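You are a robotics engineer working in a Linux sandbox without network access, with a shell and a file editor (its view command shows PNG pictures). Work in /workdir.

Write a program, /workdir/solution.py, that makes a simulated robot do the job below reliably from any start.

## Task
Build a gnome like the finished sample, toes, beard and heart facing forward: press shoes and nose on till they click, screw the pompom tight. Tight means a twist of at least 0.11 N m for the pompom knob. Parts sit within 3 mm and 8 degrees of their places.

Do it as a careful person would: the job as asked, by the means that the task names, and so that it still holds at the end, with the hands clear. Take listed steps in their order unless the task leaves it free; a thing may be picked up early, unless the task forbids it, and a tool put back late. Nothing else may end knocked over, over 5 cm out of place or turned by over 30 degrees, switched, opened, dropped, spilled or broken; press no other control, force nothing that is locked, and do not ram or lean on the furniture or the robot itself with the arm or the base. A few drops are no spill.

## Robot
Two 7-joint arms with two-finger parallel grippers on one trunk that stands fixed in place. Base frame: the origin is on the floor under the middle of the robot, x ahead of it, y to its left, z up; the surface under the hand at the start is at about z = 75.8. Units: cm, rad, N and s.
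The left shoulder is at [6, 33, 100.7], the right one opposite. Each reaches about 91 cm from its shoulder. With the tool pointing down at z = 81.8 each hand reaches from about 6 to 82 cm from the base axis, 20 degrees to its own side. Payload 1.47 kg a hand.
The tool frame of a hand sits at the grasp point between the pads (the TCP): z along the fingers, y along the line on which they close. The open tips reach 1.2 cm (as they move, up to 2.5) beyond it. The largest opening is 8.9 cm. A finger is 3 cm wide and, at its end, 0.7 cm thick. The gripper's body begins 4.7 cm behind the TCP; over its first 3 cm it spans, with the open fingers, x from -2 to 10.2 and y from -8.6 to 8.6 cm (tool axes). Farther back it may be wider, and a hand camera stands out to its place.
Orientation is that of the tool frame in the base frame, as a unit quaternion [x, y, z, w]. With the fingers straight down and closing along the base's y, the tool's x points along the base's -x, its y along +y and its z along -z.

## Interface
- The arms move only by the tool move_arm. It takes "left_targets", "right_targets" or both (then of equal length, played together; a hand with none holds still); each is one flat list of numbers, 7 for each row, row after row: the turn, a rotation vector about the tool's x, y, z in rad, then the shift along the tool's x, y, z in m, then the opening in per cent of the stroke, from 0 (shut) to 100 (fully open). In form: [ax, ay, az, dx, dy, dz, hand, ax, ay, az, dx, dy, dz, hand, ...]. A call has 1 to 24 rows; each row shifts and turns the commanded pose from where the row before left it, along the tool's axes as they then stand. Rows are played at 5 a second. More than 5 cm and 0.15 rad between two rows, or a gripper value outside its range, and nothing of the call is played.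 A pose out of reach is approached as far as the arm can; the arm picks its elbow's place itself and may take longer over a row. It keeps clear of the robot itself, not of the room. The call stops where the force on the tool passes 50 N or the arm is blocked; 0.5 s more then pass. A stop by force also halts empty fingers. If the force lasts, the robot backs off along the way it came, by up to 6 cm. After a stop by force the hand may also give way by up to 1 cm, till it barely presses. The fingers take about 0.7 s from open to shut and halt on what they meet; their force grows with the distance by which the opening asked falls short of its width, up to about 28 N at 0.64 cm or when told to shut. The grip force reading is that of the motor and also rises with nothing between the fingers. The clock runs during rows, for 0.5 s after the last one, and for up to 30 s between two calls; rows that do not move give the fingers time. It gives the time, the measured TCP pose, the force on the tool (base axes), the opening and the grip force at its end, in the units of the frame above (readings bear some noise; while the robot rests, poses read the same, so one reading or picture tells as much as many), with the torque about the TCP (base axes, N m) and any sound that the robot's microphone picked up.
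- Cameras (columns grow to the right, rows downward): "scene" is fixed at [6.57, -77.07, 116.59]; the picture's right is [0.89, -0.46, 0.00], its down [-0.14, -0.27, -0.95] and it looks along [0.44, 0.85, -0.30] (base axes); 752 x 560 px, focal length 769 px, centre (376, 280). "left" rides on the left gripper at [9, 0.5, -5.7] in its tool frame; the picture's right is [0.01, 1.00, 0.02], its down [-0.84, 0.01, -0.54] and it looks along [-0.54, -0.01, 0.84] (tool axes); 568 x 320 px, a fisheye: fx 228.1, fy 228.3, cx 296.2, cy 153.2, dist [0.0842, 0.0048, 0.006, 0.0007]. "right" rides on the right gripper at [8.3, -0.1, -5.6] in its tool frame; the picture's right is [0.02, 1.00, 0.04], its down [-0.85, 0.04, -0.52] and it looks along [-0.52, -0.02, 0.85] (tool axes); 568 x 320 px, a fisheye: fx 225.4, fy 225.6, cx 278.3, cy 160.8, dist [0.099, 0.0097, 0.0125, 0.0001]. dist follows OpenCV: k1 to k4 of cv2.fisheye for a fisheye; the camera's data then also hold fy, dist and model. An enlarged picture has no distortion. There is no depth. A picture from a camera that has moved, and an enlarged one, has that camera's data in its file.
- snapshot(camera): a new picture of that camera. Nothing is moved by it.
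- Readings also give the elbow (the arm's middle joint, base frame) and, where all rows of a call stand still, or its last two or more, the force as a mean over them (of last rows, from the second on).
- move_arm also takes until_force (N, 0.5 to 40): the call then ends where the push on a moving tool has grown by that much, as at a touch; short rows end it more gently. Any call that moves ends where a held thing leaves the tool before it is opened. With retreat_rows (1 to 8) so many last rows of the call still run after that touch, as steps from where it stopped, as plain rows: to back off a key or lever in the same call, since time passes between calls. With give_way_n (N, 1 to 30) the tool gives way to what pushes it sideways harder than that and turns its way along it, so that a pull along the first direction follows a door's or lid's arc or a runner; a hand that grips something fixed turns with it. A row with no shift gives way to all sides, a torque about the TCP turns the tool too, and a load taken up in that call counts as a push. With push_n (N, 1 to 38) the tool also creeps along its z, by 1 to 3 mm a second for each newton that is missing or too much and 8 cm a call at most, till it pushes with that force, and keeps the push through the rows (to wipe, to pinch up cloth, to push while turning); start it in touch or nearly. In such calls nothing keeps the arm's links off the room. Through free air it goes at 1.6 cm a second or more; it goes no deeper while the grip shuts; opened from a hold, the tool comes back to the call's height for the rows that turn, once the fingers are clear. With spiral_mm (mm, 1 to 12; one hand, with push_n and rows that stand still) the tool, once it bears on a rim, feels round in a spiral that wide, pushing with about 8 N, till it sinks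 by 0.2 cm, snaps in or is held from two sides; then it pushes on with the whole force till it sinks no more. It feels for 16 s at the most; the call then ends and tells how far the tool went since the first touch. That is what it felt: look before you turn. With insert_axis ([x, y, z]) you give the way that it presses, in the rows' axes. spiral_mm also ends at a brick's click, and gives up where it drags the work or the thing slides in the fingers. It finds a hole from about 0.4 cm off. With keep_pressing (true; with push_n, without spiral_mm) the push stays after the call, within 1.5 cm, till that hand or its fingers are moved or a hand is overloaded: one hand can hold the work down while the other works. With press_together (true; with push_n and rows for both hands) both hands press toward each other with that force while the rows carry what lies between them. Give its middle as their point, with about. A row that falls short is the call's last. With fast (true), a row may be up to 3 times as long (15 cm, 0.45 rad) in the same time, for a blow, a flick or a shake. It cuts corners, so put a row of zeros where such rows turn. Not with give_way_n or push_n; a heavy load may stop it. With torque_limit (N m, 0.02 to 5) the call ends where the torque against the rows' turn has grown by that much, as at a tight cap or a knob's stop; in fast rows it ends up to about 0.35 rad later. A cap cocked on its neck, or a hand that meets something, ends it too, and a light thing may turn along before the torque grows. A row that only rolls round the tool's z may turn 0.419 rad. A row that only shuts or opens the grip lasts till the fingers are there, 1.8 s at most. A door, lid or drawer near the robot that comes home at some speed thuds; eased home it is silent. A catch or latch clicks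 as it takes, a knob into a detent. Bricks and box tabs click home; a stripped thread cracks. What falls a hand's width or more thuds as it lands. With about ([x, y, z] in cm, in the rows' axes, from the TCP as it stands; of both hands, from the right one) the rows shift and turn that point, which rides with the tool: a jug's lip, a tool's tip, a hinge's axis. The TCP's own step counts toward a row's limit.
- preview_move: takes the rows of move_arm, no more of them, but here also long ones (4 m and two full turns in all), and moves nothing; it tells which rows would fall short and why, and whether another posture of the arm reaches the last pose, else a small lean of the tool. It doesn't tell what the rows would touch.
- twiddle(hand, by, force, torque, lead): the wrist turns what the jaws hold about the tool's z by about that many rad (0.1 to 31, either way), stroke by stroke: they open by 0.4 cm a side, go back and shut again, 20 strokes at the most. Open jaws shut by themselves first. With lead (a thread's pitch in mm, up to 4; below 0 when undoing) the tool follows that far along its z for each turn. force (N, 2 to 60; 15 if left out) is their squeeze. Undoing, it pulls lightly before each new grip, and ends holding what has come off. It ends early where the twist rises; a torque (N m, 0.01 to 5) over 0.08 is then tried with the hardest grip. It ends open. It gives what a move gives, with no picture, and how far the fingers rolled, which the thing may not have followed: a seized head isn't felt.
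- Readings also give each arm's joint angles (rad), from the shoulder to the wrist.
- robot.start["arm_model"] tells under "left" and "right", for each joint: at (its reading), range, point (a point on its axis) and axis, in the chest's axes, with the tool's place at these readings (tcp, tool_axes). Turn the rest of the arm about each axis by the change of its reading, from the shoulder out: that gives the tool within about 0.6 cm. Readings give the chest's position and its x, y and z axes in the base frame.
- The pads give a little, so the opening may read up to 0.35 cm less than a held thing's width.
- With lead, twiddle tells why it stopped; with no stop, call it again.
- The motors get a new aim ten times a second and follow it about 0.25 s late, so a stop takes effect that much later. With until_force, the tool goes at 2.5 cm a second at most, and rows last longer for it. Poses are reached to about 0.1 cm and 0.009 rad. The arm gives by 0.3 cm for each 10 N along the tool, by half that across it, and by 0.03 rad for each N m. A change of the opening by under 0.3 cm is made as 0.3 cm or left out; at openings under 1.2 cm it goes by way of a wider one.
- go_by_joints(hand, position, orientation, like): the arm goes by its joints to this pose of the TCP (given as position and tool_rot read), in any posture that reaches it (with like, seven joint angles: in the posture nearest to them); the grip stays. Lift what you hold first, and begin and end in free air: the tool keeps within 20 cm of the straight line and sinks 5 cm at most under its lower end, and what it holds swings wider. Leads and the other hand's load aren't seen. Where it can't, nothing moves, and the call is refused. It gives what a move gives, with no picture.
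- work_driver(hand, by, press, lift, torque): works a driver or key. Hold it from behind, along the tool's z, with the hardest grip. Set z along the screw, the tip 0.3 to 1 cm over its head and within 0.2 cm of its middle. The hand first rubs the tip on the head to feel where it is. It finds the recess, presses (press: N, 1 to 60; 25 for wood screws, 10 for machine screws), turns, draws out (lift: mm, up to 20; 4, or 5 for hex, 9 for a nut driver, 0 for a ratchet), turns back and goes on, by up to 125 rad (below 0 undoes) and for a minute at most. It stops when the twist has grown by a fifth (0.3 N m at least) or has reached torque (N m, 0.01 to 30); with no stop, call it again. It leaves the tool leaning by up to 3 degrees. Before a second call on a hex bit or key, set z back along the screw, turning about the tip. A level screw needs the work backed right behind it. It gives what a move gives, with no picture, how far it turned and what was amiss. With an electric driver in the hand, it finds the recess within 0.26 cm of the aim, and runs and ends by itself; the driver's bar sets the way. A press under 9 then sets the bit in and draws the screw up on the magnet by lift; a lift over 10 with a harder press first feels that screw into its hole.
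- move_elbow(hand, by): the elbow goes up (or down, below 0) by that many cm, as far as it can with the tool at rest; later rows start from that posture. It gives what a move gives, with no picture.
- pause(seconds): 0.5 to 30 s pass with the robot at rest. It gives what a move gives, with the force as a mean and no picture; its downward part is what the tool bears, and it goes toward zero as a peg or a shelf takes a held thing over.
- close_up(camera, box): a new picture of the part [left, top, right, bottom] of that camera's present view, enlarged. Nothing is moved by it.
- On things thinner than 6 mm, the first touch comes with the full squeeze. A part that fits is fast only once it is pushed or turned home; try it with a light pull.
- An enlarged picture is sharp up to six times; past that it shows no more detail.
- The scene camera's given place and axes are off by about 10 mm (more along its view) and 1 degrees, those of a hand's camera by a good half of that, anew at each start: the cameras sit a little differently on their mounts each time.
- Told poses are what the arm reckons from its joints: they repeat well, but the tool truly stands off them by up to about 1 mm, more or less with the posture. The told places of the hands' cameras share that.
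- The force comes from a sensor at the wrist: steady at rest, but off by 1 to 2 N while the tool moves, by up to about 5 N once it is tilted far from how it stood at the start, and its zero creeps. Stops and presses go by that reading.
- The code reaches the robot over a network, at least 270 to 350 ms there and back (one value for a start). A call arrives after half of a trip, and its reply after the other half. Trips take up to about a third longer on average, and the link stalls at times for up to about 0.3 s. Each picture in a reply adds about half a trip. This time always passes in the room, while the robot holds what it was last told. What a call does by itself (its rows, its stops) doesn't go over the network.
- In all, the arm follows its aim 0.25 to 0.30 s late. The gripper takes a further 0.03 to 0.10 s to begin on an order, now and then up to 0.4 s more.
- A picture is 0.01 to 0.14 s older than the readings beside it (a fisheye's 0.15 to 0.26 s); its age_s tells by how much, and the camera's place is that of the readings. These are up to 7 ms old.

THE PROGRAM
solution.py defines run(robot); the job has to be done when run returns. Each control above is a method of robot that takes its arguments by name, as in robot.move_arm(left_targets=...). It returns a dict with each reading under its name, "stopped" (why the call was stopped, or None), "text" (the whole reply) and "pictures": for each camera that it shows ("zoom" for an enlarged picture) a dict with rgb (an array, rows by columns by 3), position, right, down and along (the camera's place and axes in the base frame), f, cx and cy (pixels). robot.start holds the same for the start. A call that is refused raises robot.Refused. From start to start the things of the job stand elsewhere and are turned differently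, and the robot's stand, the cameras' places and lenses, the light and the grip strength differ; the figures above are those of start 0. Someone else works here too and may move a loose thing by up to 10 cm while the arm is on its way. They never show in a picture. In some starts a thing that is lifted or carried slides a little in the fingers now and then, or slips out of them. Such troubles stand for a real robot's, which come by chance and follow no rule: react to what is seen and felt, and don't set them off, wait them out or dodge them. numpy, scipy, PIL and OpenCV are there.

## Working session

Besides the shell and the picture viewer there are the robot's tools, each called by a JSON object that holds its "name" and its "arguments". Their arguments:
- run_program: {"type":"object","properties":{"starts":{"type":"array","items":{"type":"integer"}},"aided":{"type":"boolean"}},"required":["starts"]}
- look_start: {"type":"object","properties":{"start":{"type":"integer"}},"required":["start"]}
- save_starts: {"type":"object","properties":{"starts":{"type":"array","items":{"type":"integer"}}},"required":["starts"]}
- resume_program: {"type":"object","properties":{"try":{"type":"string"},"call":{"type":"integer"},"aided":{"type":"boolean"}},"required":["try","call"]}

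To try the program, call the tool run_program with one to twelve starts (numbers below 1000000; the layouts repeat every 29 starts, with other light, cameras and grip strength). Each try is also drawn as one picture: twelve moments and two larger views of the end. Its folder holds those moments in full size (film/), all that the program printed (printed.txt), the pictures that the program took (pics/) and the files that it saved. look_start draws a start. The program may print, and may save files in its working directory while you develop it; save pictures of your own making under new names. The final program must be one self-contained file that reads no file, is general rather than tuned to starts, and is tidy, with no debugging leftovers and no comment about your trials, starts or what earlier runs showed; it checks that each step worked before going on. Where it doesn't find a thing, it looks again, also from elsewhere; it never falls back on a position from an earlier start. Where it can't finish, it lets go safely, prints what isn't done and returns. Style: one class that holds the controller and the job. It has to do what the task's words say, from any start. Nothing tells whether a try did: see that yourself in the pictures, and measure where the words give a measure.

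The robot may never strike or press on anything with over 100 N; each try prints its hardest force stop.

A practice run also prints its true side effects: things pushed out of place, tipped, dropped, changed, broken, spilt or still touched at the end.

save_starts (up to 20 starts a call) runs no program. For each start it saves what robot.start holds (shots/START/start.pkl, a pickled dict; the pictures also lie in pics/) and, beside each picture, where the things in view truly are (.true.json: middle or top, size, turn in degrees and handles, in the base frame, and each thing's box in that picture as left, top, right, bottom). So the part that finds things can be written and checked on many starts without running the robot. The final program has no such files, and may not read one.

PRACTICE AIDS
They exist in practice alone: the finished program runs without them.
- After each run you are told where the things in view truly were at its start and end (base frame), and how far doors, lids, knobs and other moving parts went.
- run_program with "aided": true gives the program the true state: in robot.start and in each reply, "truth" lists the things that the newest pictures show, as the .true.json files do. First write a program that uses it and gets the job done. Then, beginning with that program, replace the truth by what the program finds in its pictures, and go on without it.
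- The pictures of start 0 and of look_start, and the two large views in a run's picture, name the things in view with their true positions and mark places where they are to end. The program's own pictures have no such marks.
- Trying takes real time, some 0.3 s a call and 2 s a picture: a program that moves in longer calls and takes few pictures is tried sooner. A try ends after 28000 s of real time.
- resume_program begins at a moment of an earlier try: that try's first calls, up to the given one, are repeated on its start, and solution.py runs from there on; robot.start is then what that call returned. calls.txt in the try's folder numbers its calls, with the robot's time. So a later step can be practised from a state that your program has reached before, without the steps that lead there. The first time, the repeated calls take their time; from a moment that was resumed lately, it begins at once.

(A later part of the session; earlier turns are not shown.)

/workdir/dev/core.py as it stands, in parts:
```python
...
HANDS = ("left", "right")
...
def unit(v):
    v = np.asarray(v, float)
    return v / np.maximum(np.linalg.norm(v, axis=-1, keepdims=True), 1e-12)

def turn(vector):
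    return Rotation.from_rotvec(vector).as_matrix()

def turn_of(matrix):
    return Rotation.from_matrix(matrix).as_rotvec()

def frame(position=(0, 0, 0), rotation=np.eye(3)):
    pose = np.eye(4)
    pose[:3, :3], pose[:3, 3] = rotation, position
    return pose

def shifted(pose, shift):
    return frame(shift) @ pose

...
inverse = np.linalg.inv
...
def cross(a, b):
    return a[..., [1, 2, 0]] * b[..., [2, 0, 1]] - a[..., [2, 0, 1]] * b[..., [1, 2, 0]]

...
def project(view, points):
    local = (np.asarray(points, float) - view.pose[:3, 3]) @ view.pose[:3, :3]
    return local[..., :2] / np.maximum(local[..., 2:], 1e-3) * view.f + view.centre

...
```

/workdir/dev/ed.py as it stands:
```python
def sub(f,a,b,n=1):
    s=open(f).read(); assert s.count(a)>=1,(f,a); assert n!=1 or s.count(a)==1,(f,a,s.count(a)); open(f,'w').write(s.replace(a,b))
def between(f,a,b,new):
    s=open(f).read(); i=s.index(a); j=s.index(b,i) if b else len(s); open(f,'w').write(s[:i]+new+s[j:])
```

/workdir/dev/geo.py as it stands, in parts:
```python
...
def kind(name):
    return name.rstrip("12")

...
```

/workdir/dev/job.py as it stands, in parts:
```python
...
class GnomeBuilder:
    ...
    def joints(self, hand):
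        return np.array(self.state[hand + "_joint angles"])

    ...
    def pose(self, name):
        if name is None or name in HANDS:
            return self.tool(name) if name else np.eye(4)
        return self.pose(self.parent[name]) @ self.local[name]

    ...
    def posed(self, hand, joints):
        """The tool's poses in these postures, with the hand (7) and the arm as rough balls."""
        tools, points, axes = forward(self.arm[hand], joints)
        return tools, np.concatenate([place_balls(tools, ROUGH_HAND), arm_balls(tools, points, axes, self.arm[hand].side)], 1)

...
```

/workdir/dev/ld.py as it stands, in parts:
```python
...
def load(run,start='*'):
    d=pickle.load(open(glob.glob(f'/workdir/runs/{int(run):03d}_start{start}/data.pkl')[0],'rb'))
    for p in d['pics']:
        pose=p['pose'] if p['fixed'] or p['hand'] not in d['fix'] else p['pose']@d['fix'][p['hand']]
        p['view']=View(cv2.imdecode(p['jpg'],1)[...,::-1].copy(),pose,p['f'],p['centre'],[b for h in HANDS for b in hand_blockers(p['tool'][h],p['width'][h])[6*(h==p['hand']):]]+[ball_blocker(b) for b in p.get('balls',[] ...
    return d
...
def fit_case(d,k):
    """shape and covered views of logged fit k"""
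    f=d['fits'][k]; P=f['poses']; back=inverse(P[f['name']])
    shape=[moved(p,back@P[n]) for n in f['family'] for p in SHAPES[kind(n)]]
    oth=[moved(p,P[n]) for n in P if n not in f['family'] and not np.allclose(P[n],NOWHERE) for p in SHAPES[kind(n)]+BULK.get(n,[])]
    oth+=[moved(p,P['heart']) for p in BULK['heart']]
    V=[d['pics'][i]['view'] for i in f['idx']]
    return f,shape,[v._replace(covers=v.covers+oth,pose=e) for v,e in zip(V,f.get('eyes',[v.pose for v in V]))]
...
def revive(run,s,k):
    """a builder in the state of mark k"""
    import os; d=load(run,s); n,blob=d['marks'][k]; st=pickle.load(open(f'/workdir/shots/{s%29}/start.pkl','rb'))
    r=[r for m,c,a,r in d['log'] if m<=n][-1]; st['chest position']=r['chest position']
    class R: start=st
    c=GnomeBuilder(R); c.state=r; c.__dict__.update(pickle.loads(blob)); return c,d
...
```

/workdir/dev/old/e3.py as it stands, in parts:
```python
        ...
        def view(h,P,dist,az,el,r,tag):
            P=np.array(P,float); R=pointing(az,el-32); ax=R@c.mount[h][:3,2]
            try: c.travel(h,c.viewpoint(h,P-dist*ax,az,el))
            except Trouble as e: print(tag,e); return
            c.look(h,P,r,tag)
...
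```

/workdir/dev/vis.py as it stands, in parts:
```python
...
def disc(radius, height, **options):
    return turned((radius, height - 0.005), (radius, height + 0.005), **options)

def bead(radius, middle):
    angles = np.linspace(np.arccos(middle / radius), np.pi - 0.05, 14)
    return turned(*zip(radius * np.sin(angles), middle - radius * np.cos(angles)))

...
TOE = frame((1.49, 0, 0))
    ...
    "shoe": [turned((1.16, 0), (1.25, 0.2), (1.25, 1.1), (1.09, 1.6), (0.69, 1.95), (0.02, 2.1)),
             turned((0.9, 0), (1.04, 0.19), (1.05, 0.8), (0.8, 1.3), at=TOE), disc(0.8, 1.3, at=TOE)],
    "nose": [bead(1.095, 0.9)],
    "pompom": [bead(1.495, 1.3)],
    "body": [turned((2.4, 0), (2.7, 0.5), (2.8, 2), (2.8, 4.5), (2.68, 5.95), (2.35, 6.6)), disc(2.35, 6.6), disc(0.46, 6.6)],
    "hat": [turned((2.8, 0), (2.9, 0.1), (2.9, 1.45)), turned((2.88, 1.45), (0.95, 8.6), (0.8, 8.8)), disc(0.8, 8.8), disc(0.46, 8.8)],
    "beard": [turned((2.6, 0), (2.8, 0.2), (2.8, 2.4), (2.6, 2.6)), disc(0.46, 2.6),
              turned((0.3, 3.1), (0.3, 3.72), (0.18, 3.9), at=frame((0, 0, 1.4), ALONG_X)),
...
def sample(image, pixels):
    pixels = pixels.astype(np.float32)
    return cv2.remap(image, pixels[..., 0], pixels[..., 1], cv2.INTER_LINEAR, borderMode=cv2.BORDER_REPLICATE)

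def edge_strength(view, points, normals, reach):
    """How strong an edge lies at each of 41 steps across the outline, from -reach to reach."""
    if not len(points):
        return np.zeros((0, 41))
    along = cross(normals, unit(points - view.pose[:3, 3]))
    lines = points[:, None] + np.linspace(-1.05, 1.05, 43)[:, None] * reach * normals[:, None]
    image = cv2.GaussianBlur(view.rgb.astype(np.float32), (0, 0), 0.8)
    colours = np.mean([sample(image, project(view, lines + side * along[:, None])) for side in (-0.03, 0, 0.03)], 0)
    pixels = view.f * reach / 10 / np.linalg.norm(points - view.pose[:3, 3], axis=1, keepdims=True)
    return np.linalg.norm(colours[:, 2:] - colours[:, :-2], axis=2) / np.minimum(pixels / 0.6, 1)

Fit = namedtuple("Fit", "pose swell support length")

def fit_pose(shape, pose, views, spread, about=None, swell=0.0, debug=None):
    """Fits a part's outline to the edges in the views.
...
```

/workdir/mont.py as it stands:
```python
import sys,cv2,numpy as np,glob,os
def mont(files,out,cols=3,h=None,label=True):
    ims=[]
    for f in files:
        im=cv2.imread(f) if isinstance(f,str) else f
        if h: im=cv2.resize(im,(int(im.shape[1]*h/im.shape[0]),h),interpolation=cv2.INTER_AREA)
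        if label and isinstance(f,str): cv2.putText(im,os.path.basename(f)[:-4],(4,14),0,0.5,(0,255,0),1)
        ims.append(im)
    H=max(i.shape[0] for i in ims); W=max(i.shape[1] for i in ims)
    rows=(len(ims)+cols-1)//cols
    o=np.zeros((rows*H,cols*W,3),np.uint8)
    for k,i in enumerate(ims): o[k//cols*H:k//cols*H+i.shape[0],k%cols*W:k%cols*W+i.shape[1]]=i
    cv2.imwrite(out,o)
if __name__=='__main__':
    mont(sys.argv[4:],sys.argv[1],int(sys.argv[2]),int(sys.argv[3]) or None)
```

View /workdir/pics/a.png

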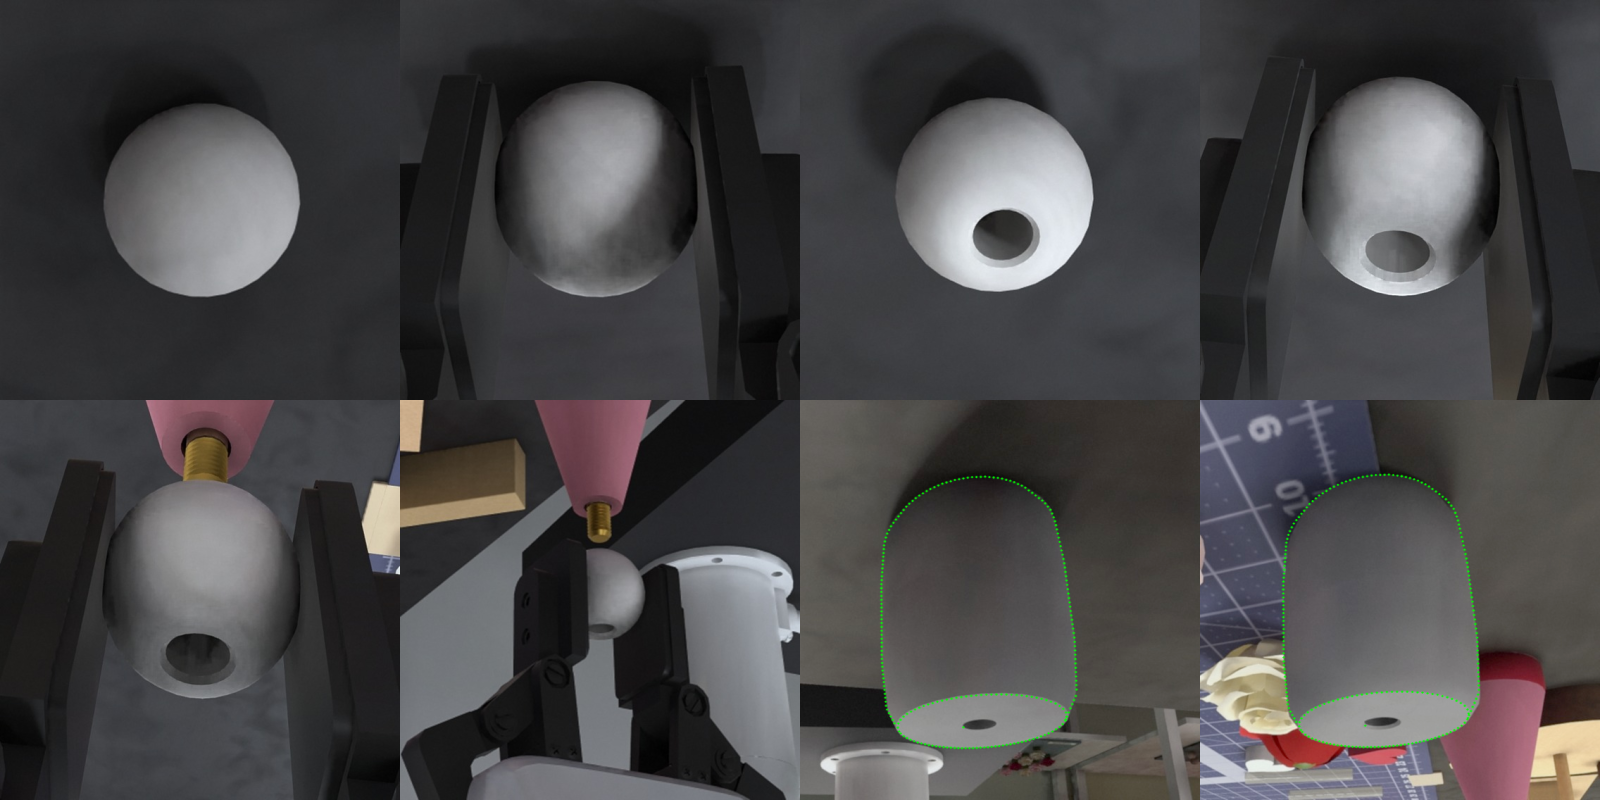

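```bash
cd /workdir/dev; cat > x1.py <<'E'
exec(open('ld.py').read())
import json
for f in sorted(glob.glob('../shots/*/pics/*.true.json')):
    j=json.load(open(f))
    for t in j if isinstance(j,list) else j.get('things',[]):
        if ('gnome' in t['name'] or 'pompom' in t['name']) and t.get('tilt'): print(f,t)
for s in 307,305,309:
  d=load(17,s)
  for k,f in enumerate(d['fits']):
    if f['name']=='body' and len(f['idx'])==2 and f['fit'][0][2,3]<77.2:
        f,shape,views=fit_case(d,k)
        for flip in np.eye(4),frame((0,0,6.6),turn([np.pi,0,0])):
            dbg={}; g=fit_pose(shape,f['fit'][0]@flip,views,[.01,.01,.001,.1,.1,.1,.01],debug=dbg); print(s,k,'%.2f'%g.support,np.percentile(np.abs(dbg['miss']),[50,75,90]).round(3)*10,end=' | ')
        print()
E
OMP_NUM_THREADS=1 python x1.py | cut -c1-250
```

```text
../shots/0/pics/000_left.true.json {'name': 'gnome beard', 'centre': [51.1, 24.3, 81.8], 'size': [7.0, 6.9, 6.8], 'yaw': -86.0, 'tilt': 90, 'foot_top_z': [78.3, 85.2], 'box': [195, 143, 234, 196]}
../shots/0/pics/000_right.true.json {'name': 'gnome beard', 'centre': [51.1, 24.3, 81.8], 'size': [7.0, 6.9, 6.8], 'yaw': -86.0, 'tilt': 90, 'foot_top_z': [78.3, 85.2], 'box': [443, 156, 483, 209]}
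../shots/0/pics/000_scene.true.json {'name': 'gnome beard', 'centre': [51.1, 24.3, 81.8], 'size': [7.0, 6.9, 6.8], 'yaw': -86.0, 'tilt': 90, 'foot_top_z': [78.3, 85.2], 'box': [318, 263, 362, 316]}
../shots/1/pics/000_left.true.json {'name': 'gnome beard', 'centre': [57.4, 12.4, 81.2], 'size': [7.0, 6.9, 6.8], 'yaw': -97.0, 'tilt': 90, 'foot_top_z': [77.7, 84.6], 'box': [281, 156, 312, 198]}
../shots/1/pics/000_right.true.json {'name': 'gnome beard', 'centre': [57.4, 12.4, 81.2], 'size': [7.0, 6.9, 6.8], 'yaw': -97.0, 'tilt': 90, 'foot_top_z': [77.7, 84.6], 'box': [461, 165, 489, 208]}
../shots/1/pics/000_scene.true.json {'name': 'gnome beard', 'centre': [57.4, 12.4, 81.2], 'size': [7.0, 6.9, 6.8], 'yaw': -97.0, 'tilt': 90, 'foot_top_z': [77.7, 84.6], 'box': [186, 265, 245, 331]}
../shots/10/pics/000_left.true.json {'name': 'gnome beard', 'centre': [66.7, 24.2, 82.6], 'size': [7.0, 6.9, 6.8], 'yaw': -102.0, 'tilt': 90, 'foot_top_z': [79.1, 86.0], 'box': [322, 203, 351, 242]}
../shots/10/pics/000_right.true.json {'name': 'gnome beard', 'centre': [66.7, 24.2, 82.6], 'size': [7.0, 6.9, 6.8], 'yaw': -102.0, 'tilt': 90, 'foot_top_z': [79.1, 86.0], 'box': [517, 154, 548, 199]}
../shots/10/pics/000_scene.true.json {'name': 'gnome beard', 'centre': [66.7, 24.2, 82.6], 'size': [7.0, 6.9, 6.8], 'yaw': -102.0, 'tilt': 90, 'foot_top_z': [79.1, 86.0], 'box': [330, 238, 377, 290]}
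../shots/11/pics/000_left.true.json {'name': 'gnome beard', 'centre': [77.2, 8.5, 82.8], 'size': [7.0, 6.9, 6.8], 'yaw': -107.0, 'tilt': 90, 'foot_top_z': [79.4, 86.3], 'box': [231, 274, 267, 316]}
../shots/11/pics/000_right.true.json {'name': 'gnome beard', 'centre': [77.2, 8.5, 82.8], 'size': [7.0, 6.9, 6.8], 'yaw': -107.0, 'tilt': 90, 'foot_top_z': [79.4, 86.3]}
../shots/11/pics/000_scene.true.json {'name': 'gnome beard', 'centre': [77.2, 8.5, 82.8], 'size': [7.0, 6.9, 6.8], 'yaw': -107.0, 'tilt': 90, 'foot_top_z': [79.4, 86.3], 'box': [222, 309, 277, 377]}
../shots/12/pics/000_left.true.json {'name': 'gnome beard', 'centre': [52.1, 18.4, 81.4], 'size': [7.0, 6.9, 6.8], 'yaw': -64.0, 'tilt': 90, 'foot_top_z': [78.0, 84.9], 'box': [298, 132, 351, 197]}
../shots/12/pics/000_right.true.json {'name': 'gnome beard', 'centre': [52.1, 18.4, 81.4], 'size': [7.0, 6.9, 6.8], 'yaw': -64.0, 'tilt': 90, 'foot_top_z': [78.0, 84.9], 'box': [492, 163, 532, 211]}
../shots/12/pics/000_scene.true.json {'name': 'gnome beard', 'centre': [52.1, 18.4, 81.4], 'size': [7.0, 6.9, 6.8], 'yaw': -64.0, 'tilt': 90, 'foot_top_z': [78.0, 84.9], 'box': [282, 286, 324, 336]}
../shots/13/pics/000_left.true.json {'name': 'gnome beard', 'centre': [69.6, 24.3, 81.4], 'size': [7.0, 6.9, 6.8], 'yaw': -98.0, 'tilt': 90, 'foot_top_z': [77.9, 84.8], 'box': [309, 210, 347, 263]}
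../shots/13/pics/000_right.true.json {'name': 'gnome beard', 'centre': [69.6, 24.3, 81.4], 'size': [7.0, 6.9, 6.8], 'yaw': -98.0, 'tilt': 90, 'foot_top_z': [77.9, 84.8], 'box': [465, 182, 491, 219]}
../shots/13/pics/000_scene.true.json {'name': 'gnome beard', 'centre': [69.6, 24.3, 81.4], 'size': [7.0, 6.9, 6.8], 'yaw': -98.0, 'tilt': 90, 'foot_top_z': [77.9, 84.8], 'box': [259, 142, 298, 194]}
../shots/14/pics/000_left.true.json {'name': 'gnome beard', 'centre': [55.4, 9.1, 81.8], 'size': [7.0, 6.9, 6.8], 'yaw': -77.0, 'tilt': 90, 'foot_top_z': [78.3, 85.2], 'box': [270, 153, 318, 217]}
../shots/14/pics/000_right.true.json {'name': 'gnome beard', 'centre': [55.4, 9.1, 81.8], 'size': [7.0, 6.9, 6.8], 'yaw': -77.0, 'tilt': 90, 'foot_top_z': [78.3, 85.2], 'box': [415, 139, 457, 193]}
../shots/14/pics/000_scene.true.json {'name': 'gnome beard', 'centre': [55.4, 9.1, 81.8], 'size': [7.0, 6.9, 6.8], 'yaw': -77.0, 'tilt': 90, 'foot_top_z': [78.3, 85.2], 'box': [448, 334, 505, 384]}
../shots/15/pics/000_left.true.json {'name': 'gnome beard', 'centre': [59.0, 19.2, 82.5], 'size': [7.0, 6.9, 6.8], 'yaw': -73.0, 'tilt': 90, 'foot_top_z': [79.1, 86.0], 'box': [256, 185, 293, 234]}
../shots/15/pics/000_right.true.json {'name': 'gnome beard', 'centre': [59.0, 19.2, 82.5], 'size': [7.0, 6.9, 6.8], 'yaw': -73.0, 'tilt': 90, 'foot_top_z': [79.1, 86.0], 'box': [432, 200, 470, 247]}
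../shots/15/pics/000_scene.true.json {'name': 'gnome beard', 'centre': [59.0, 19.2, 82.5], 'size': [7.0, 6.9, 6.8], 'yaw': -73.0, 'tilt': 90, 'foot_top_z': [79.1, 86.0], 'box': [330, 295, 378, 352]}
../shots/16/pics/000_left.true.json {'name': 'gnome beard', 'centre': [42.6, 27.4, 82.3], 'size': [7.0, 6.9, 6.8], 'yaw': -94.0, 'tilt': 90, 'foot_top_z': [78.8, 85.7], 'box': [177, 23, 234, 81]}
../shots/16/pics/000_right.true.json {'name': 'gnome beard', 'centre': [42.6, 27.4, 82.3], 'size': [7.0, 6.9, 6.8], 'yaw': -94.0, 'tilt': 90, 'foot_top_z': [78.8, 85.7], 'box': [453, 114, 487, 162]}
../shots/16/pics/000_scene.true.json {'name': 'gnome beard', 'centre': [42.6, 27.4, 82.3], 'size': [7.0, 6.9, 6.8], 'yaw': -94.0, 'tilt': 90, 'foot_top_z': [78.8, 85.7], 'box': [253, 312, 305, 376]}
../shots/17/pics/000_left.true.json {'name': 'gnome beard', 'centre': [55.0, 11.6, 82.4], 'size': [7.0, 6.9, 6.8], 'yaw': -93.0, 'tilt': 90, 'foot_top_z': [79.0, 85.9], 'box': [235, 159, 280, 216]}
../shots/17/pics/000_right.true.json {'name': 'gnome beard', 'centre': [55.0, 11.6, 82.4], 'size': [7.0, 6.9, 6.8], 'yaw': -93.0, 'tilt': 90, 'foot_top_z': [79.0, 85.9], 'box': [469, 177, 508, 232]}
../shots/17/pics/000_scene.true.json {'name': 'gnome beard', 'centre': [55.0, 11.6, 82.4], 'size': [7.0, 6.9, 6.8], 'yaw': -93.0, 'tilt': 90, 'foot_top_z': [79.0, 85.9], 'box': [258, 260, 317, 328]}
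../shots/18/pics/000_left.true.json {'name': 'gnome beard', 'centre': [41.0, 17.7, 81.2], 'size': [7.0, 6.9, 6.8], 'yaw': -63.0, 'tilt': 90, 'foot_top_z': [77.7, 84.6], 'box': [323, 105, 373, 158]}
../shots/18/pics/000_right.true.json {'name': 'gnome beard', 'centre': [41.0, 17.7, 81.2], 'size': [7.0, 6.9, 6.8], 'yaw': -63.0, 'tilt': 90, 'foot_top_z': [77.7, 84.6], 'box': [526, 92, 569, 143]}
../shots/18/pics/000_scene.true.json {'name': 'gnome beard', 'centre': [41.0, 17.7, 81.2], 'size': [7.0, 6.9, 6.8], 'yaw': -63.0, 'tilt': 90, 'foot_top_z': [77.7, 84.6], 'box': [250, 302, 282, 342]}
../shots/19/pics/000_left.true.json {'name': 'gnome beard', 'centre': [44.1, 12.3, 81.5], 'size': [7.0, 6.9, 6.8], 'yaw': -97.0, 'tilt': 90, 'foot_top_z': [78.1, 85.0], 'box': [214, 91, 266, 152]}
../shots/19/pics/000_right.true.json {'name': 'gnome beard', 'centre': [44.1, 12.3, 81.5], 'size': [7.0, 6.9, 6.8], 'yaw': -97.0, 'tilt': 90, 'foot_top_z': [78.1, 85.0], 'box': [526, 101, 570, 157]}
../shots/19/pics/000_scene.true.json {'name': 'gnome beard', 'centre': [44.1, 12.3, 81.5], 'size': [7.0, 6.9, 6.8], 'yaw': -97.0, 'tilt': 90, 'foot_top_z': [78.1, 85.0], 'box': [289, 203, 325, 249]}
../shots/2/pics/000_left.true.json {'name': 'gnome beard', 'centre': [50.9, 11.0, 81.5], 'size': [7.0, 6.9, 6.8], 'yaw': -97.0, 'tilt': 90, 'foot_top_z': [78.1, 85.0], 'box': [192, 111, 248, 178]}
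../shots/2/pics/000_right.true.json {'name': 'gnome beard', 'centre': [50.9, 11.0, 81.5], 'size': [7.0, 6.9, 6.8], 'yaw': -97.0, 'tilt': 90, 'foot_top_z': [78.1, 85.0], 'box': [470, 154, 511, 212]}
../shots/2/pics/000_scene.true.json {'name': 'gnome beard', 'centre': [50.9, 11.0, 81.5], 'size': [7.0, 6.9, 6.8], 'yaw': -97.0, 'tilt': 90, 'foot_top_z': [78.1, 85.0], 'box': [264, 193, 313, 258]}
../shots/20/pics/000_left.true.json {'name': 'gnome beard', 'centre': [46.3, 32.4, 82.2], 'size': [7.0, 6.9, 6.8], 'yaw': -63.0, 'tilt': 90, 'foot_top_z': [78.7, 85.6], 'box': [208, 117, 256, 178]}
../shots/20/pics/000_right.true.json {'name': 'gnome beard', 'centre': [46.3, 32.4, 82.2], 'size': [7.0, 6.9, 6.8], 'yaw': -63.0, 'tilt': 90, 'foot_top_z': [78.7, 85.6], 'box': [416, 127, 458, 175]}
../shots/20/pics/000_scene.true.json {'name': 'gnome beard', 'centre': [46.3, 32.4, 82.2], 'size': [7.0, 6.9, 6.8], 'yaw': -63.0, 'tilt': 90, 'foot_top_z': [78.7, 85.6], 'box': [163, 314, 223, 380]}
../shots/21/pics/000_left.true.json {'name': 'gnome beard', 'centre': [43.9, 21.7, 81.9], 'size': [7.0, 6.9, 6.8], 'yaw': -66.0, 'tilt': 90, 'foot_top_z': [78.4, 85.3], 'box': [299, 81, 348, 134]}
../shots/21/pics/000_right.true.json {'name': 'gnome beard', 'centre': [43.9, 21.7, 81.9], 'size': [7.0, 6.9, 6.8], 'yaw': -66.0, 'tilt': 90, 'foot_top_z': [78.4, 85.3], 'box': [493, 57, 546, 114]}
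../shots/21/pics/000_scene.true.json {'name': 'gnome beard', 'centre': [43.9, 21.7, 81.9], 'size': [7.0, 6.9, 6.8], 'yaw': -66.0, 'tilt': 90, 'foot_top_z': [78.4, 85.3], 'box': [260, 330, 268, 351]}
../shots/22/pics/000_left.true.json {'name': 'gnome beard', 'centre': [67.4, 25.8, 82.6], 'size': [7.0, 6.9, 6.8], 'yaw': -95.0, 'tilt': 90, 'foot_top_z': [79.1, 86.0], 'box': [278, 189, 310, 232]}
../shots/22/pics/000_right.true.json {'name': 'gnome beard', 'centre': [67.4, 25.8, 82.6], 'size': [7.0, 6.9, 6.8], 'yaw': -95.0, 'tilt': 90, 'foot_top_z': [79.1, 86.0], 'box': [457, 216, 493, 264]}
../shots/22/pics/000_scene.true.json {'name': 'gnome beard', 'centre': [67.4, 25.8, 82.6], 'size': [7.0, 6.9, 6.8], 'yaw': -95.0, 'tilt': 90, 'foot_top_z': [79.1, 86.0], 'box': [199, 344, 262, 418]}
../shots/23/pics/000_left.true.json {'name': 'gnome beard', 'centre': [60.7, 18.3, 81.6], 'size': [7.0, 6.9, 6.8], 'yaw': -115.0, 'tilt': 90, 'foot_top_z': [78.1, 85.0], 'box': [297, 190, 327, 230]}
../shots/23/pics/000_right.true.json {'name': 'gnome beard', 'centre': [60.7, 18.3, 81.6], 'size': [7.0, 6.9, 6.8], 'yaw': -115.0, 'tilt': 90, 'foot_top_z': [78.1, 85.0], 'box': [436, 170, 469, 216]}
../shots/23/pics/000_scene.true.json {'name': 'gnome beard', 'centre': [60.7, 18.3, 81.6], 'size': [7.0, 6.9, 6.8], 'yaw': -115.0, 'tilt': 90, 'foot_top_z': [78.1, 85.0], 'box': [464, 206, 512, 255]}
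../shots/24/pics/000_left.true.json {'name': 'gnome beard', 'centre': [65.4, 10.3, 82.6], 'size': [7.0, 6.9, 6.8], 'yaw': -136.0, 'tilt': 90, 'foot_top_z': [79.1, 86.0], 'box': [205, 226, 249, 277]}
../shots/24/pics/000_right.true.json {'name': 'gnome beard', 'centre': [65.4, 10.3, 82.6], 'size': [7.0, 6.9, 6.8], 'yaw': -136.0, 'tilt': 90, 'foot_top_z': [79.1, 86.0], 'box': [415, 209, 449, 250]}
../shots/24/pics/000_scene.true.json {'name': 'gnome beard', 'centre': [65.4, 10.3, 82.6], 'size': [7.0, 6.9, 6.8], 'yaw': -136.0, 'tilt': 90, 'foot_top_z': [79.1, 86.0], 'box': [310, 164, 356, 216]}
../shots/25/pics/000_left.true.json {'name': 'gnome beard', 'centre': [57.4, 9.0, 82.8], 'size': [7.0, 6.9, 6.8], 'yaw': -75.0, 'tilt': 90, 'foot_top_z': [79.4, 86.3], 'box': [274, 201, 313, 254]}
../shots/25/pics/000_right.true.json {'name': 'gnome beard', 'centre': [57.4, 9.0, 82.8], 'size': [7.0, 6.9, 6.8], 'yaw': -75.0, 'tilt': 90, 'foot_top_z': [79.4, 86.3], 'box': [449, 145, 484, 189]}
../shots/25/pics/000_scene.true.json {'name': 'gnome beard', 'centre': [57.4, 9.0, 82.8], 'size': [7.0, 6.9, 6.8], 'yaw': -75.0, 'tilt': 90, 'foot_top_z': [79.4, 86.3], 'box': [357, 250, 391, 291]}
../shots/26/pics/000_left.true.json {'name': 'gnome beard', 'centre': [59.0, 9.0, 82.8], 'size': [7.0, 6.9, 6.8], 'yaw': -104.0, 'tilt': 90, 'foot_top_z': [79.3, 86.2], 'box': [236, 209, 274, 258]}
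../shots/26/pics/000_right.true.json {'name': 'gnome beard', 'centre': [59.0, 9.0, 82.8], 'size': [7.0, 6.9, 6.8], 'yaw': -104.0, 'tilt': 90, 'foot_top_z': [79.3, 86.2], 'box': [384, 173, 412, 213]}
../shots/26/pics/000_scene.true.json {'name': 'gnome beard', 'centre': [59.0, 9.0, 82.8], 'size': [7.0, 6.9, 6.8], 'yaw': -104.0, 'tilt': 90, 'foot_top_z': [79.3, 86.2], 'box': [216, 314, 275, 381]}
../shots/27/pics/000_left.true.json {'name': 'gnome beard', 'centre': [58.7, 15.5, 82.6], 'size': [7.0, 6.9, 6.8], 'yaw': -108.0, 'tilt': 90, 'foot_top_z': [79.1, 86.0], 'box': [299, 167, 334, 216]}
../shots/27/pics/000_right.true.json {'name': 'gnome beard', 'centre': [58.7, 15.5, 82.6], 'size': [7.0, 6.9, 6.8], 'yaw': -108.0, 'tilt': 90, 'foot_top_z': [79.1, 86.0], 'box': [470, 167, 507, 218]}
../shots/27/pics/000_scene.true.json {'name': 'gnome beard', 'centre': [58.7, 15.5, 82.6], 'size': [7.0, 6.9, 6.8], 'yaw': -108.0, 'tilt': 90, 'foot_top_z': [79.1, 86.0], 'box': [224, 299, 282, 371]}
../shots/28/pics/000_left.true.json {'name': 'gnome beard', 'centre': [53.8, 33.5, 81.3], 'size': [7.0, 6.9, 6.8], 'yaw': -77.0, 'tilt': 90, 'foot_top_z': [77.8, 84.7], 'box': [286, 166, 327, 220]}
../shots/28/pics/000_right.true.json {'name': 'gnome beard', 'centre': [53.8, 33.5, 81.3], 'size': [7.0, 6.9, 6.8], 'yaw': -77.0, 'tilt': 90, 'foot_top_z': [77.8, 84.7], 'box': [514, 151, 550, 199]}
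../shots/28/pics/000_scene.true.json {'name': 'gnome beard', 'centre': [53.8, 33.5, 81.3], 'size': [7.0, 6.9, 6.8], 'yaw': -77.0, 'tilt': 90, 'foot_top_z': [77.8, 84.7], 'box': [168, 286, 236, 364]}
../shots/3/pics/000_left.true.json {'name': 'gnome beard', 'centre': [48.1, 25.4, 81.9], 'size': [7.0, 6.9, 6.8], 'yaw': -78.0, 'tilt': 90, 'foot_top_z': [78.4, 85.3], 'box': [284, 136, 330, 195]}
../shots/3/pics/000_right.true.json {'name': 'gnome beard', 'centre': [48.1, 25.4, 81.9], 'size': [7.0, 6.9, 6.8], 'yaw': -78.0, 'tilt': 90, 'foot_top_z': [78.4, 85.3], 'box': [430, 126, 464, 169]}
../shots/3/pics/000_scene.true.json {'name': 'gnome beard', 'centre': [48.1, 25.4, 81.9], 'size': [7.0, 6.9, 6.8], 'yaw': -78.0, 'tilt': 90, 'foot_top_z': [78.4, 85.3], 'box': [154, 298, 206, 356]}
../shots/4/pics/000_left.true.json {'name': 'gnome beard', 'centre': [49.5, 14.5, 82.5], 'size': [7.0, 6.9, 6.8], 'yaw': -84.0, 'tilt': 90, 'foot_top_z': [79.1, 86.0], 'box': [305, 128, 369, 211]}
../shots/4/pics/000_right.true.json {'name': 'gnome beard', 'centre': [49.5, 14.5, 82.5], 'size': [7.0, 6.9, 6.8], 'yaw': -84.0, 'tilt': 90, 'foot_top_z': [79.1, 86.0], 'box': [577, 103, 610, 154]}
../shots/4/pics/000_scene.true.json {'name': 'gnome beard', 'centre': [49.5, 14.5, 82.5], 'size': [7.0, 6.9, 6.8], 'yaw': -84.0, 'tilt': 90, 'foot_top_z': [79.1, 86.0], 'box': [312, 296, 361, 354]}
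../shots/5/pics/000_left.true.json {'name': 'gnome beard', 'centre': [54.2, 24.1, 82.2], 'size': [7.0, 6.9, 6.8], 'yaw': -75.0, 'tilt': 90, 'foot_top_z': [78.7, 85.6], 'box': [288, 144, 337, 206]}
../shots/5/pics/000_right.true.json {'name': 'gnome beard', 'centre': [54.2, 24.1, 82.2], 'size': [7.0, 6.9, 6.8], 'yaw': -75.0, 'tilt': 90, 'foot_top_z': [78.7, 85.6], 'box': [428, 180, 461, 223]}
../shots/5/pics/000_scene.true.json {'name': 'gnome beard', 'centre': [54.2, 24.1, 82.2], 'size': [7.0, 6.9, 6.8], 'yaw': -75.0, 'tilt': 90, 'foot_top_z': [78.7, 85.6], 'box': [203, 273, 267, 338]}
../shots/6/pics/000_left.true.json {'name': 'gnome beard', 'centre': [48.8, 8.5, 82.5], 'size': [7.0, 6.9, 6.8], 'yaw': -109.0, 'tilt': 90, 'foot_top_z': [79.1, 86.0], 'box': [351, 132, 390, 186]}
../shots/6/pics/000_right.true.json {'name': 'gnome beard', 'centre': [48.8, 8.5, 82.5], 'size': [7.0, 6.9, 6.8], 'yaw': -109.0, 'tilt': 90, 'foot_top_z': [79.1, 86.0], 'box': [569, 135, 595, 185]}
../shots/6/pics/000_scene.true.json {'name': 'gnome beard', 'centre': [48.8, 8.5, 82.5], 'size': [7.0, 6.9, 6.8], 'yaw': -109.0, 'tilt': 90, 'foot_top_z': [79.1, 86.0], 'box': [248, 196, 292, 248]}
../shots/7/pics/000_left.true.json {'name': 'gnome beard', 'centre': [48.0, 25.9, 82.6], 'size': [7.0, 6.9, 6.8], 'yaw': -108.0, 'tilt': 90, 'foot_top_z': [79.1, 86.0], 'box': [140, 81, 190, 137]}
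../shots/7/pics/000_right.true.json {'name': 'gnome beard', 'centre': [48.0, 25.9, 82.6], 'size': [7.0, 6.9, 6.8], 'yaw': -108.0, 'tilt': 90, 'foot_top_z': [79.1, 86.0], 'box': [446, 150, 478, 193]}
../shots/7/pics/000_scene.true.json {'name': 'gnome beard', 'centre': [48.0, 25.9, 82.6], 'size': [7.0, 6.9, 6.8], 'yaw': -108.0, 'tilt': 90, 'foot_top_z': [79.1, 86.0], 'box': [269, 306, 324, 377]}
../shots/8/pics/000_left.true.json {'name': 'gnome beard', 'centre': [72.7, 15.3, 81.0], 'size': [7.0, 6.9, 6.8], 'yaw': -109.0, 'tilt': 90, 'foot_top_z': [77.6, 84.5], 'box': [299, 222, 335, 267]}
../shots/8/pics/000_right.true.json {'name': 'gnome beard', 'centre': [72.7, 15.3, 81.0], 'size': [7.0, 6.9, 6.8], 'yaw': -109.0, 'tilt': 90, 'foot_top_z': [77.6, 84.5], 'box': [423, 249, 453, 291]}
../shots/8/pics/000_scene.true.json {'name': 'gnome beard', 'centre': [72.7, 15.3, 81.0], 'size': [7.0, 6.9, 6.8], 'yaw': -109.0, 'tilt': 90, 'foot_top_z': [77.6, 84.5], 'box': [211, 311, 266, 380]}
../shots/9/pics/000_left.true.json {'name': 'gnome beard', 'centre': [53.6, 17.4, 81.4], 'size': [7.0, 6.9, 6.8], 'yaw': -59.0, 'tilt': 90, 'foot_top_z': [77.9, 84.8], 'box': [253, 127, 301, 188]}
../shots/9/pics/000_right.true.json {'name': 'gnome beard', 'centre': [53.6, 17.4, 81.4], 'size': [7.0, 6.9, 6.8], 'yaw': -59.0, 'tilt': 90, 'foot_top_z': [77.9, 84.8], 'box': [419, 139, 457, 184]}
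../shots/9/pics/000_scene.true.json {'name': 'gnome beard', 'centre': [53.6, 17.4, 81.4], 'size': [7.0, 6.9, 6.8], 'yaw': -59.0, 'tilt': 90, 'foot_top_z': [77.9, 84.8], 'box': [208, 318, 266, 384]}
307 29 0.91 [0.15 0.2  0.31] | 307 29 0.82 [0.18 0.33 0.57] | 
307 40 0.88 [0.08 0.23 0.5 ] | 307 40 0.93 [0.1  0.22 0.31] | 
305 22 0.97 [0.12 0.24 0.36] | 305 22 0.83 [0.18 0.41 0.71] | 
309 22 0.93 [0.12 0.2  0.32] | 309 22 0.81 [0.17 0.36 0.62] | 
```

```bash
cd /workdir/dev
cat > x1.py <<'E'
exec(open('ld.py').read())
c,d=revive(17,304,4); r=[r for n,_,_,r in d['log'] if n==399][0]; c.state=r
b=c.posed('left',c.joints('left'))[1][0]; o=c.posed('right',c.joints('right'))[1][0]
G=np.linalg.norm(b[:,None,:3]-o[None,:,:3],axis=2)-b[:,3:]-o[:,3]; print(G.min(),np.unravel_index(G.argmin(),G.shape),o[19:])
d=load(17,310)
for n,_,a,r in d['log']:
    if 320<=n<=326: print(n,np.array(r['right_joint angles']),np.array(a.get('like',0)))
for run in 13,17:
  for f in sorted(glob.glob(f'../runs/{run:03d}_*/data.pkl')):
    L=pickle.load(open(f,'rb'))['log']; print(f[-12:-9],[int(max(r[h+'_position'][2] for *_,r in L)) for h in HANDS],end='; ')
E
OMP_NUM_THREADS=1 python x1.py | cut -c1-600
```

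```text
5.446970946603464 (np.int64(10), np.int64(20)) [[ -7.47 -26.7  126.49   8.  ]
 [ -0.74 -29.85 113.59   8.  ]
 [  5.99 -32.99 100.69   8.  ]
 [  5.99 -32.99  89.69   8.  ]
 [  5.99 -32.99  78.69   8.  ]]
320 [ 0.95  0.43  0.01  1.79 -0.01  0.93  0.18] 0
323 [0.94 0.23 0.02 1.69 0.07 1.18 0.36] [0.92 0.24 0.03 1.69 0.07 1.19 0.37]
324 [ 0.82 -0.04  0.01  1.5   0.14  0.73 -0.06] [ 0.81 -0.04  0.03  1.5   0.13  0.73 -0.06]
325 [ 0.72 -0.32  0.01  1.32  0.2   0.27 -0.48] [ 0.71 -0.32  0.02  1.32  0.2   0.27 -0.48]
326 [ 0.78  0.07  0.19  1.78  0.21  0.52 -0.31] [ 0.96  0.08  0.01  1.79  0.24  0.52 -0.33]
292 [145, 148]; 294 [146, 114]; 295 [128, 128]; 296 [118, 139]; 297 [128, 146]; 298 [116, 126]; 299 [127, 114]; 300 [116, 117]; 301 [117, 121]; 302 [118, 118]; 303 [127, 127]; 304 [116, 127]; 305 [128, 149]; 306 [128, 120]; 307 [114, 146]; 308 [127, 119]; 309 [124, 120]; 310 [120, 169]; 
```

```bash
cd /workdir/dev; cat ed.py; cp det.py old/det_r17.py; cp geo.py old/geo_r17.py; cat > e2.py <<'E'
from ed import *
# ---- vis
between('vis.py','def edge_strength','Fit = namedtuple','''def edge_strength(view, points, normals, reach):
    """How strong an edge runs along the outline at each of 41 steps across it, from -reach to reach."""
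    if not len(points):
        return np.zeros((0, 41))
    along = cross(normals, unit(points - view.pose[:3, 3]))
    lines = points[:, None] + np.linspace(-1.05, 1.05, 43)[:, None] * reach * normals[:, None]
    image = cv2.GaussianBlur(view.rgb.astype(np.float32), (0, 0), 0.8)
    colours = np.array([sample(image, project(view, lines + side * along[:, None])) for side in (-0.03, 0, 0.03)])
    across = np.linalg.norm((colours[:, :, 2:] - colours[:, :, :-2]).mean(0), axis=2)
    askew = np.linalg.norm(colours[2, :, 1:-1] - colours[0, :, 1:-1], axis=2) * min(reach / 0.6, 1)
    pixels = view.f * reach / 10 / np.linalg.norm(points - view.pose[:3, 3], axis=1, keepdims=True)
    return np.sqrt(np.maximum(across ** 2 - 5 * askew ** 2, 0)) / np.minimum(pixels / 0.6, 1)

''')
sub('vis.py','disc(0.8, 1.3, at=TOE)],','disc(0.8, 1.3, at=TOE), disc(0.32, 0)],')
sub('vis.py','[bead(1.095, 0.9)]','[bead(1.095, 0.9), disc(0.32, 0)]')
sub('vis.py','[bead(1.495, 1.3)]','[bead(1.495, 1.3), disc(0.43, 0)]')
sub('vis.py','disc(2.35, 6.6), disc(0.46, 6.6)]','disc(2.35, 6.6), disc(0.46, 6.6), disc(2.4, 0), disc(0.46, 0)]')
sub('vis.py','disc(0.46, 2.6),','disc(0.46, 2.6), disc(0.46, 0),')
E
python e2.py; cat > t_refit.py <<'E'
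exec(open('ld.py').read())
rng=np.random.default_rng(0); out=[]
for s in map(int,sys.argv[2:]):
    d=load(17,s)
    for k in range(len(d['fits'])):
        f,shape,views=fit_case(d,k); old=Fit(*f['fit'])
        if old.length<3 or rng.random()>(.35 if f['name'] in('base','pompom','sample') else .7) or s==310 and k>44: continue
        g=fit_pose(shape,f['before'],views,f['spread'],f['about'],f['swell'])
        if g.support<.72:
            h=fit_pose(shape,f['before'],views,np.r_[2.5*np.array(f['spread'][:6]),f['spread'][6]],f['about'],f['swell']); g=h if h.support>g.support+.07 else g
        dirn=unit(cross(unit(old.pose[:3,3]-views[0].pose[:3,3]),rng.normal(size=3)))
        sh=dirn*rng.uniform(1,4); h=fit_pose(shape,shifted(old.pose,sh),views,f['spread'],shifted(f['about'],sh),f['swell'])
        e=inverse(old.pose)@g.pose
        out.append((s,k,kind(f['name']),len(views),old.support,g.support,np.linalg.norm(e[:3,3]),np.degrees(np.linalg.norm(turn_of(e[:3,:3]))),h.support if np.linalg.norm((h.pose-old.pose)[:3,3])>.5 and h.length>3 else np.nan))
pickle.dump(out,open(sys.argv[1],'wb'))
E
cat > t_refit2.py <<'E'
import pickle,numpy as np
np.set_printoptions(precision=2,suppress=True)
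D=[r for f in '12' for r in pickle.load(open(f'/tmp/s{f}.pkl','rb')) if r[4]>.6]
for n in sorted({r[2] for r in D}):
    A=np.array([r[4:] for r in D if r[2]==n]); print(n,len(A),'sup',np.percentile(A[:,1],[0,10,50]),'d',np.percentile(A[:,2],[50,90,100]),'rot',np.percentile(A[:,3],[90,100]),'false',np.nanpercentile(A[:,4],[50,90,100]))
print([(*r[:4],round(r[5],2),round(r[6],2)) for r in D if r[6]>.15 or r[5]<.58])
E
export OMP_NUM_THREADS=1; (python t_refit.py /tmp/s1.pkl 303 305 307 310 & python t_refit.py /tmp/s2.pkl 304 306 308 309; wait); python t_refit2.py | sed 's/np.float64//g'
```

```text
def sub(f,a,b,n=1):
    s=open(f).read(); assert s.count(a)>=1,(f,a); assert n!=1 or s.count(a)==1,(f,a,s.count(a)); open(f,'w').write(s.replace(a,b))
def between(f,a,b,new):
    s=open(f).read(); i=s.index(a); j=s.index(b,i) if b else len(s); open(f,'w').write(s[:i]+new+s[j:])
base 72 sup [0.62 0.72 0.82] d [0.   0.01 0.04] rot [0.05 0.25] false [0.15 0.33 0.56]
beard 77 sup [0.67 0.76 0.84] d [0.   0.02 0.04] rot [0.18 0.82] false [0.19 0.32 0.56]
body 54 sup [0.64 0.75 0.89] d [0.   0.01 0.04] rot [0.13 2.85] false [0.09 0.27 0.73]
hat 62 sup [0.78 0.84 0.91] d [0.01 0.03 0.12] rot [0.19 0.74] false [0.06 0.24 0.33]
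heart 49 sup [0.8  0.87 0.93] d [0.   0.03 0.09] rot [0.29 0.56] false [0.2  0.54 0.64]
nose 42 sup [0.65 0.79 0.98] d [0.   0.01 0.04] rot [0.05 0.18] false [0.17 0.35 0.59]
pompom 33 sup [0.83 0.94 0.97] d [0.   0.01 0.01] rot [0.11 0.18] false [0.18 0.4  0.5 ]
sample 3 sup [0.83 0.83 0.86] d [0.02 0.02 0.02] rot [0.06 0.07] false [0.12 0.14 0.14]
shoe 140 sup [0.69 0.79 0.89] d [0.   0.01 0.03] rot [0.12 0.58] false [0.1  0.29 0.52]
[]
```

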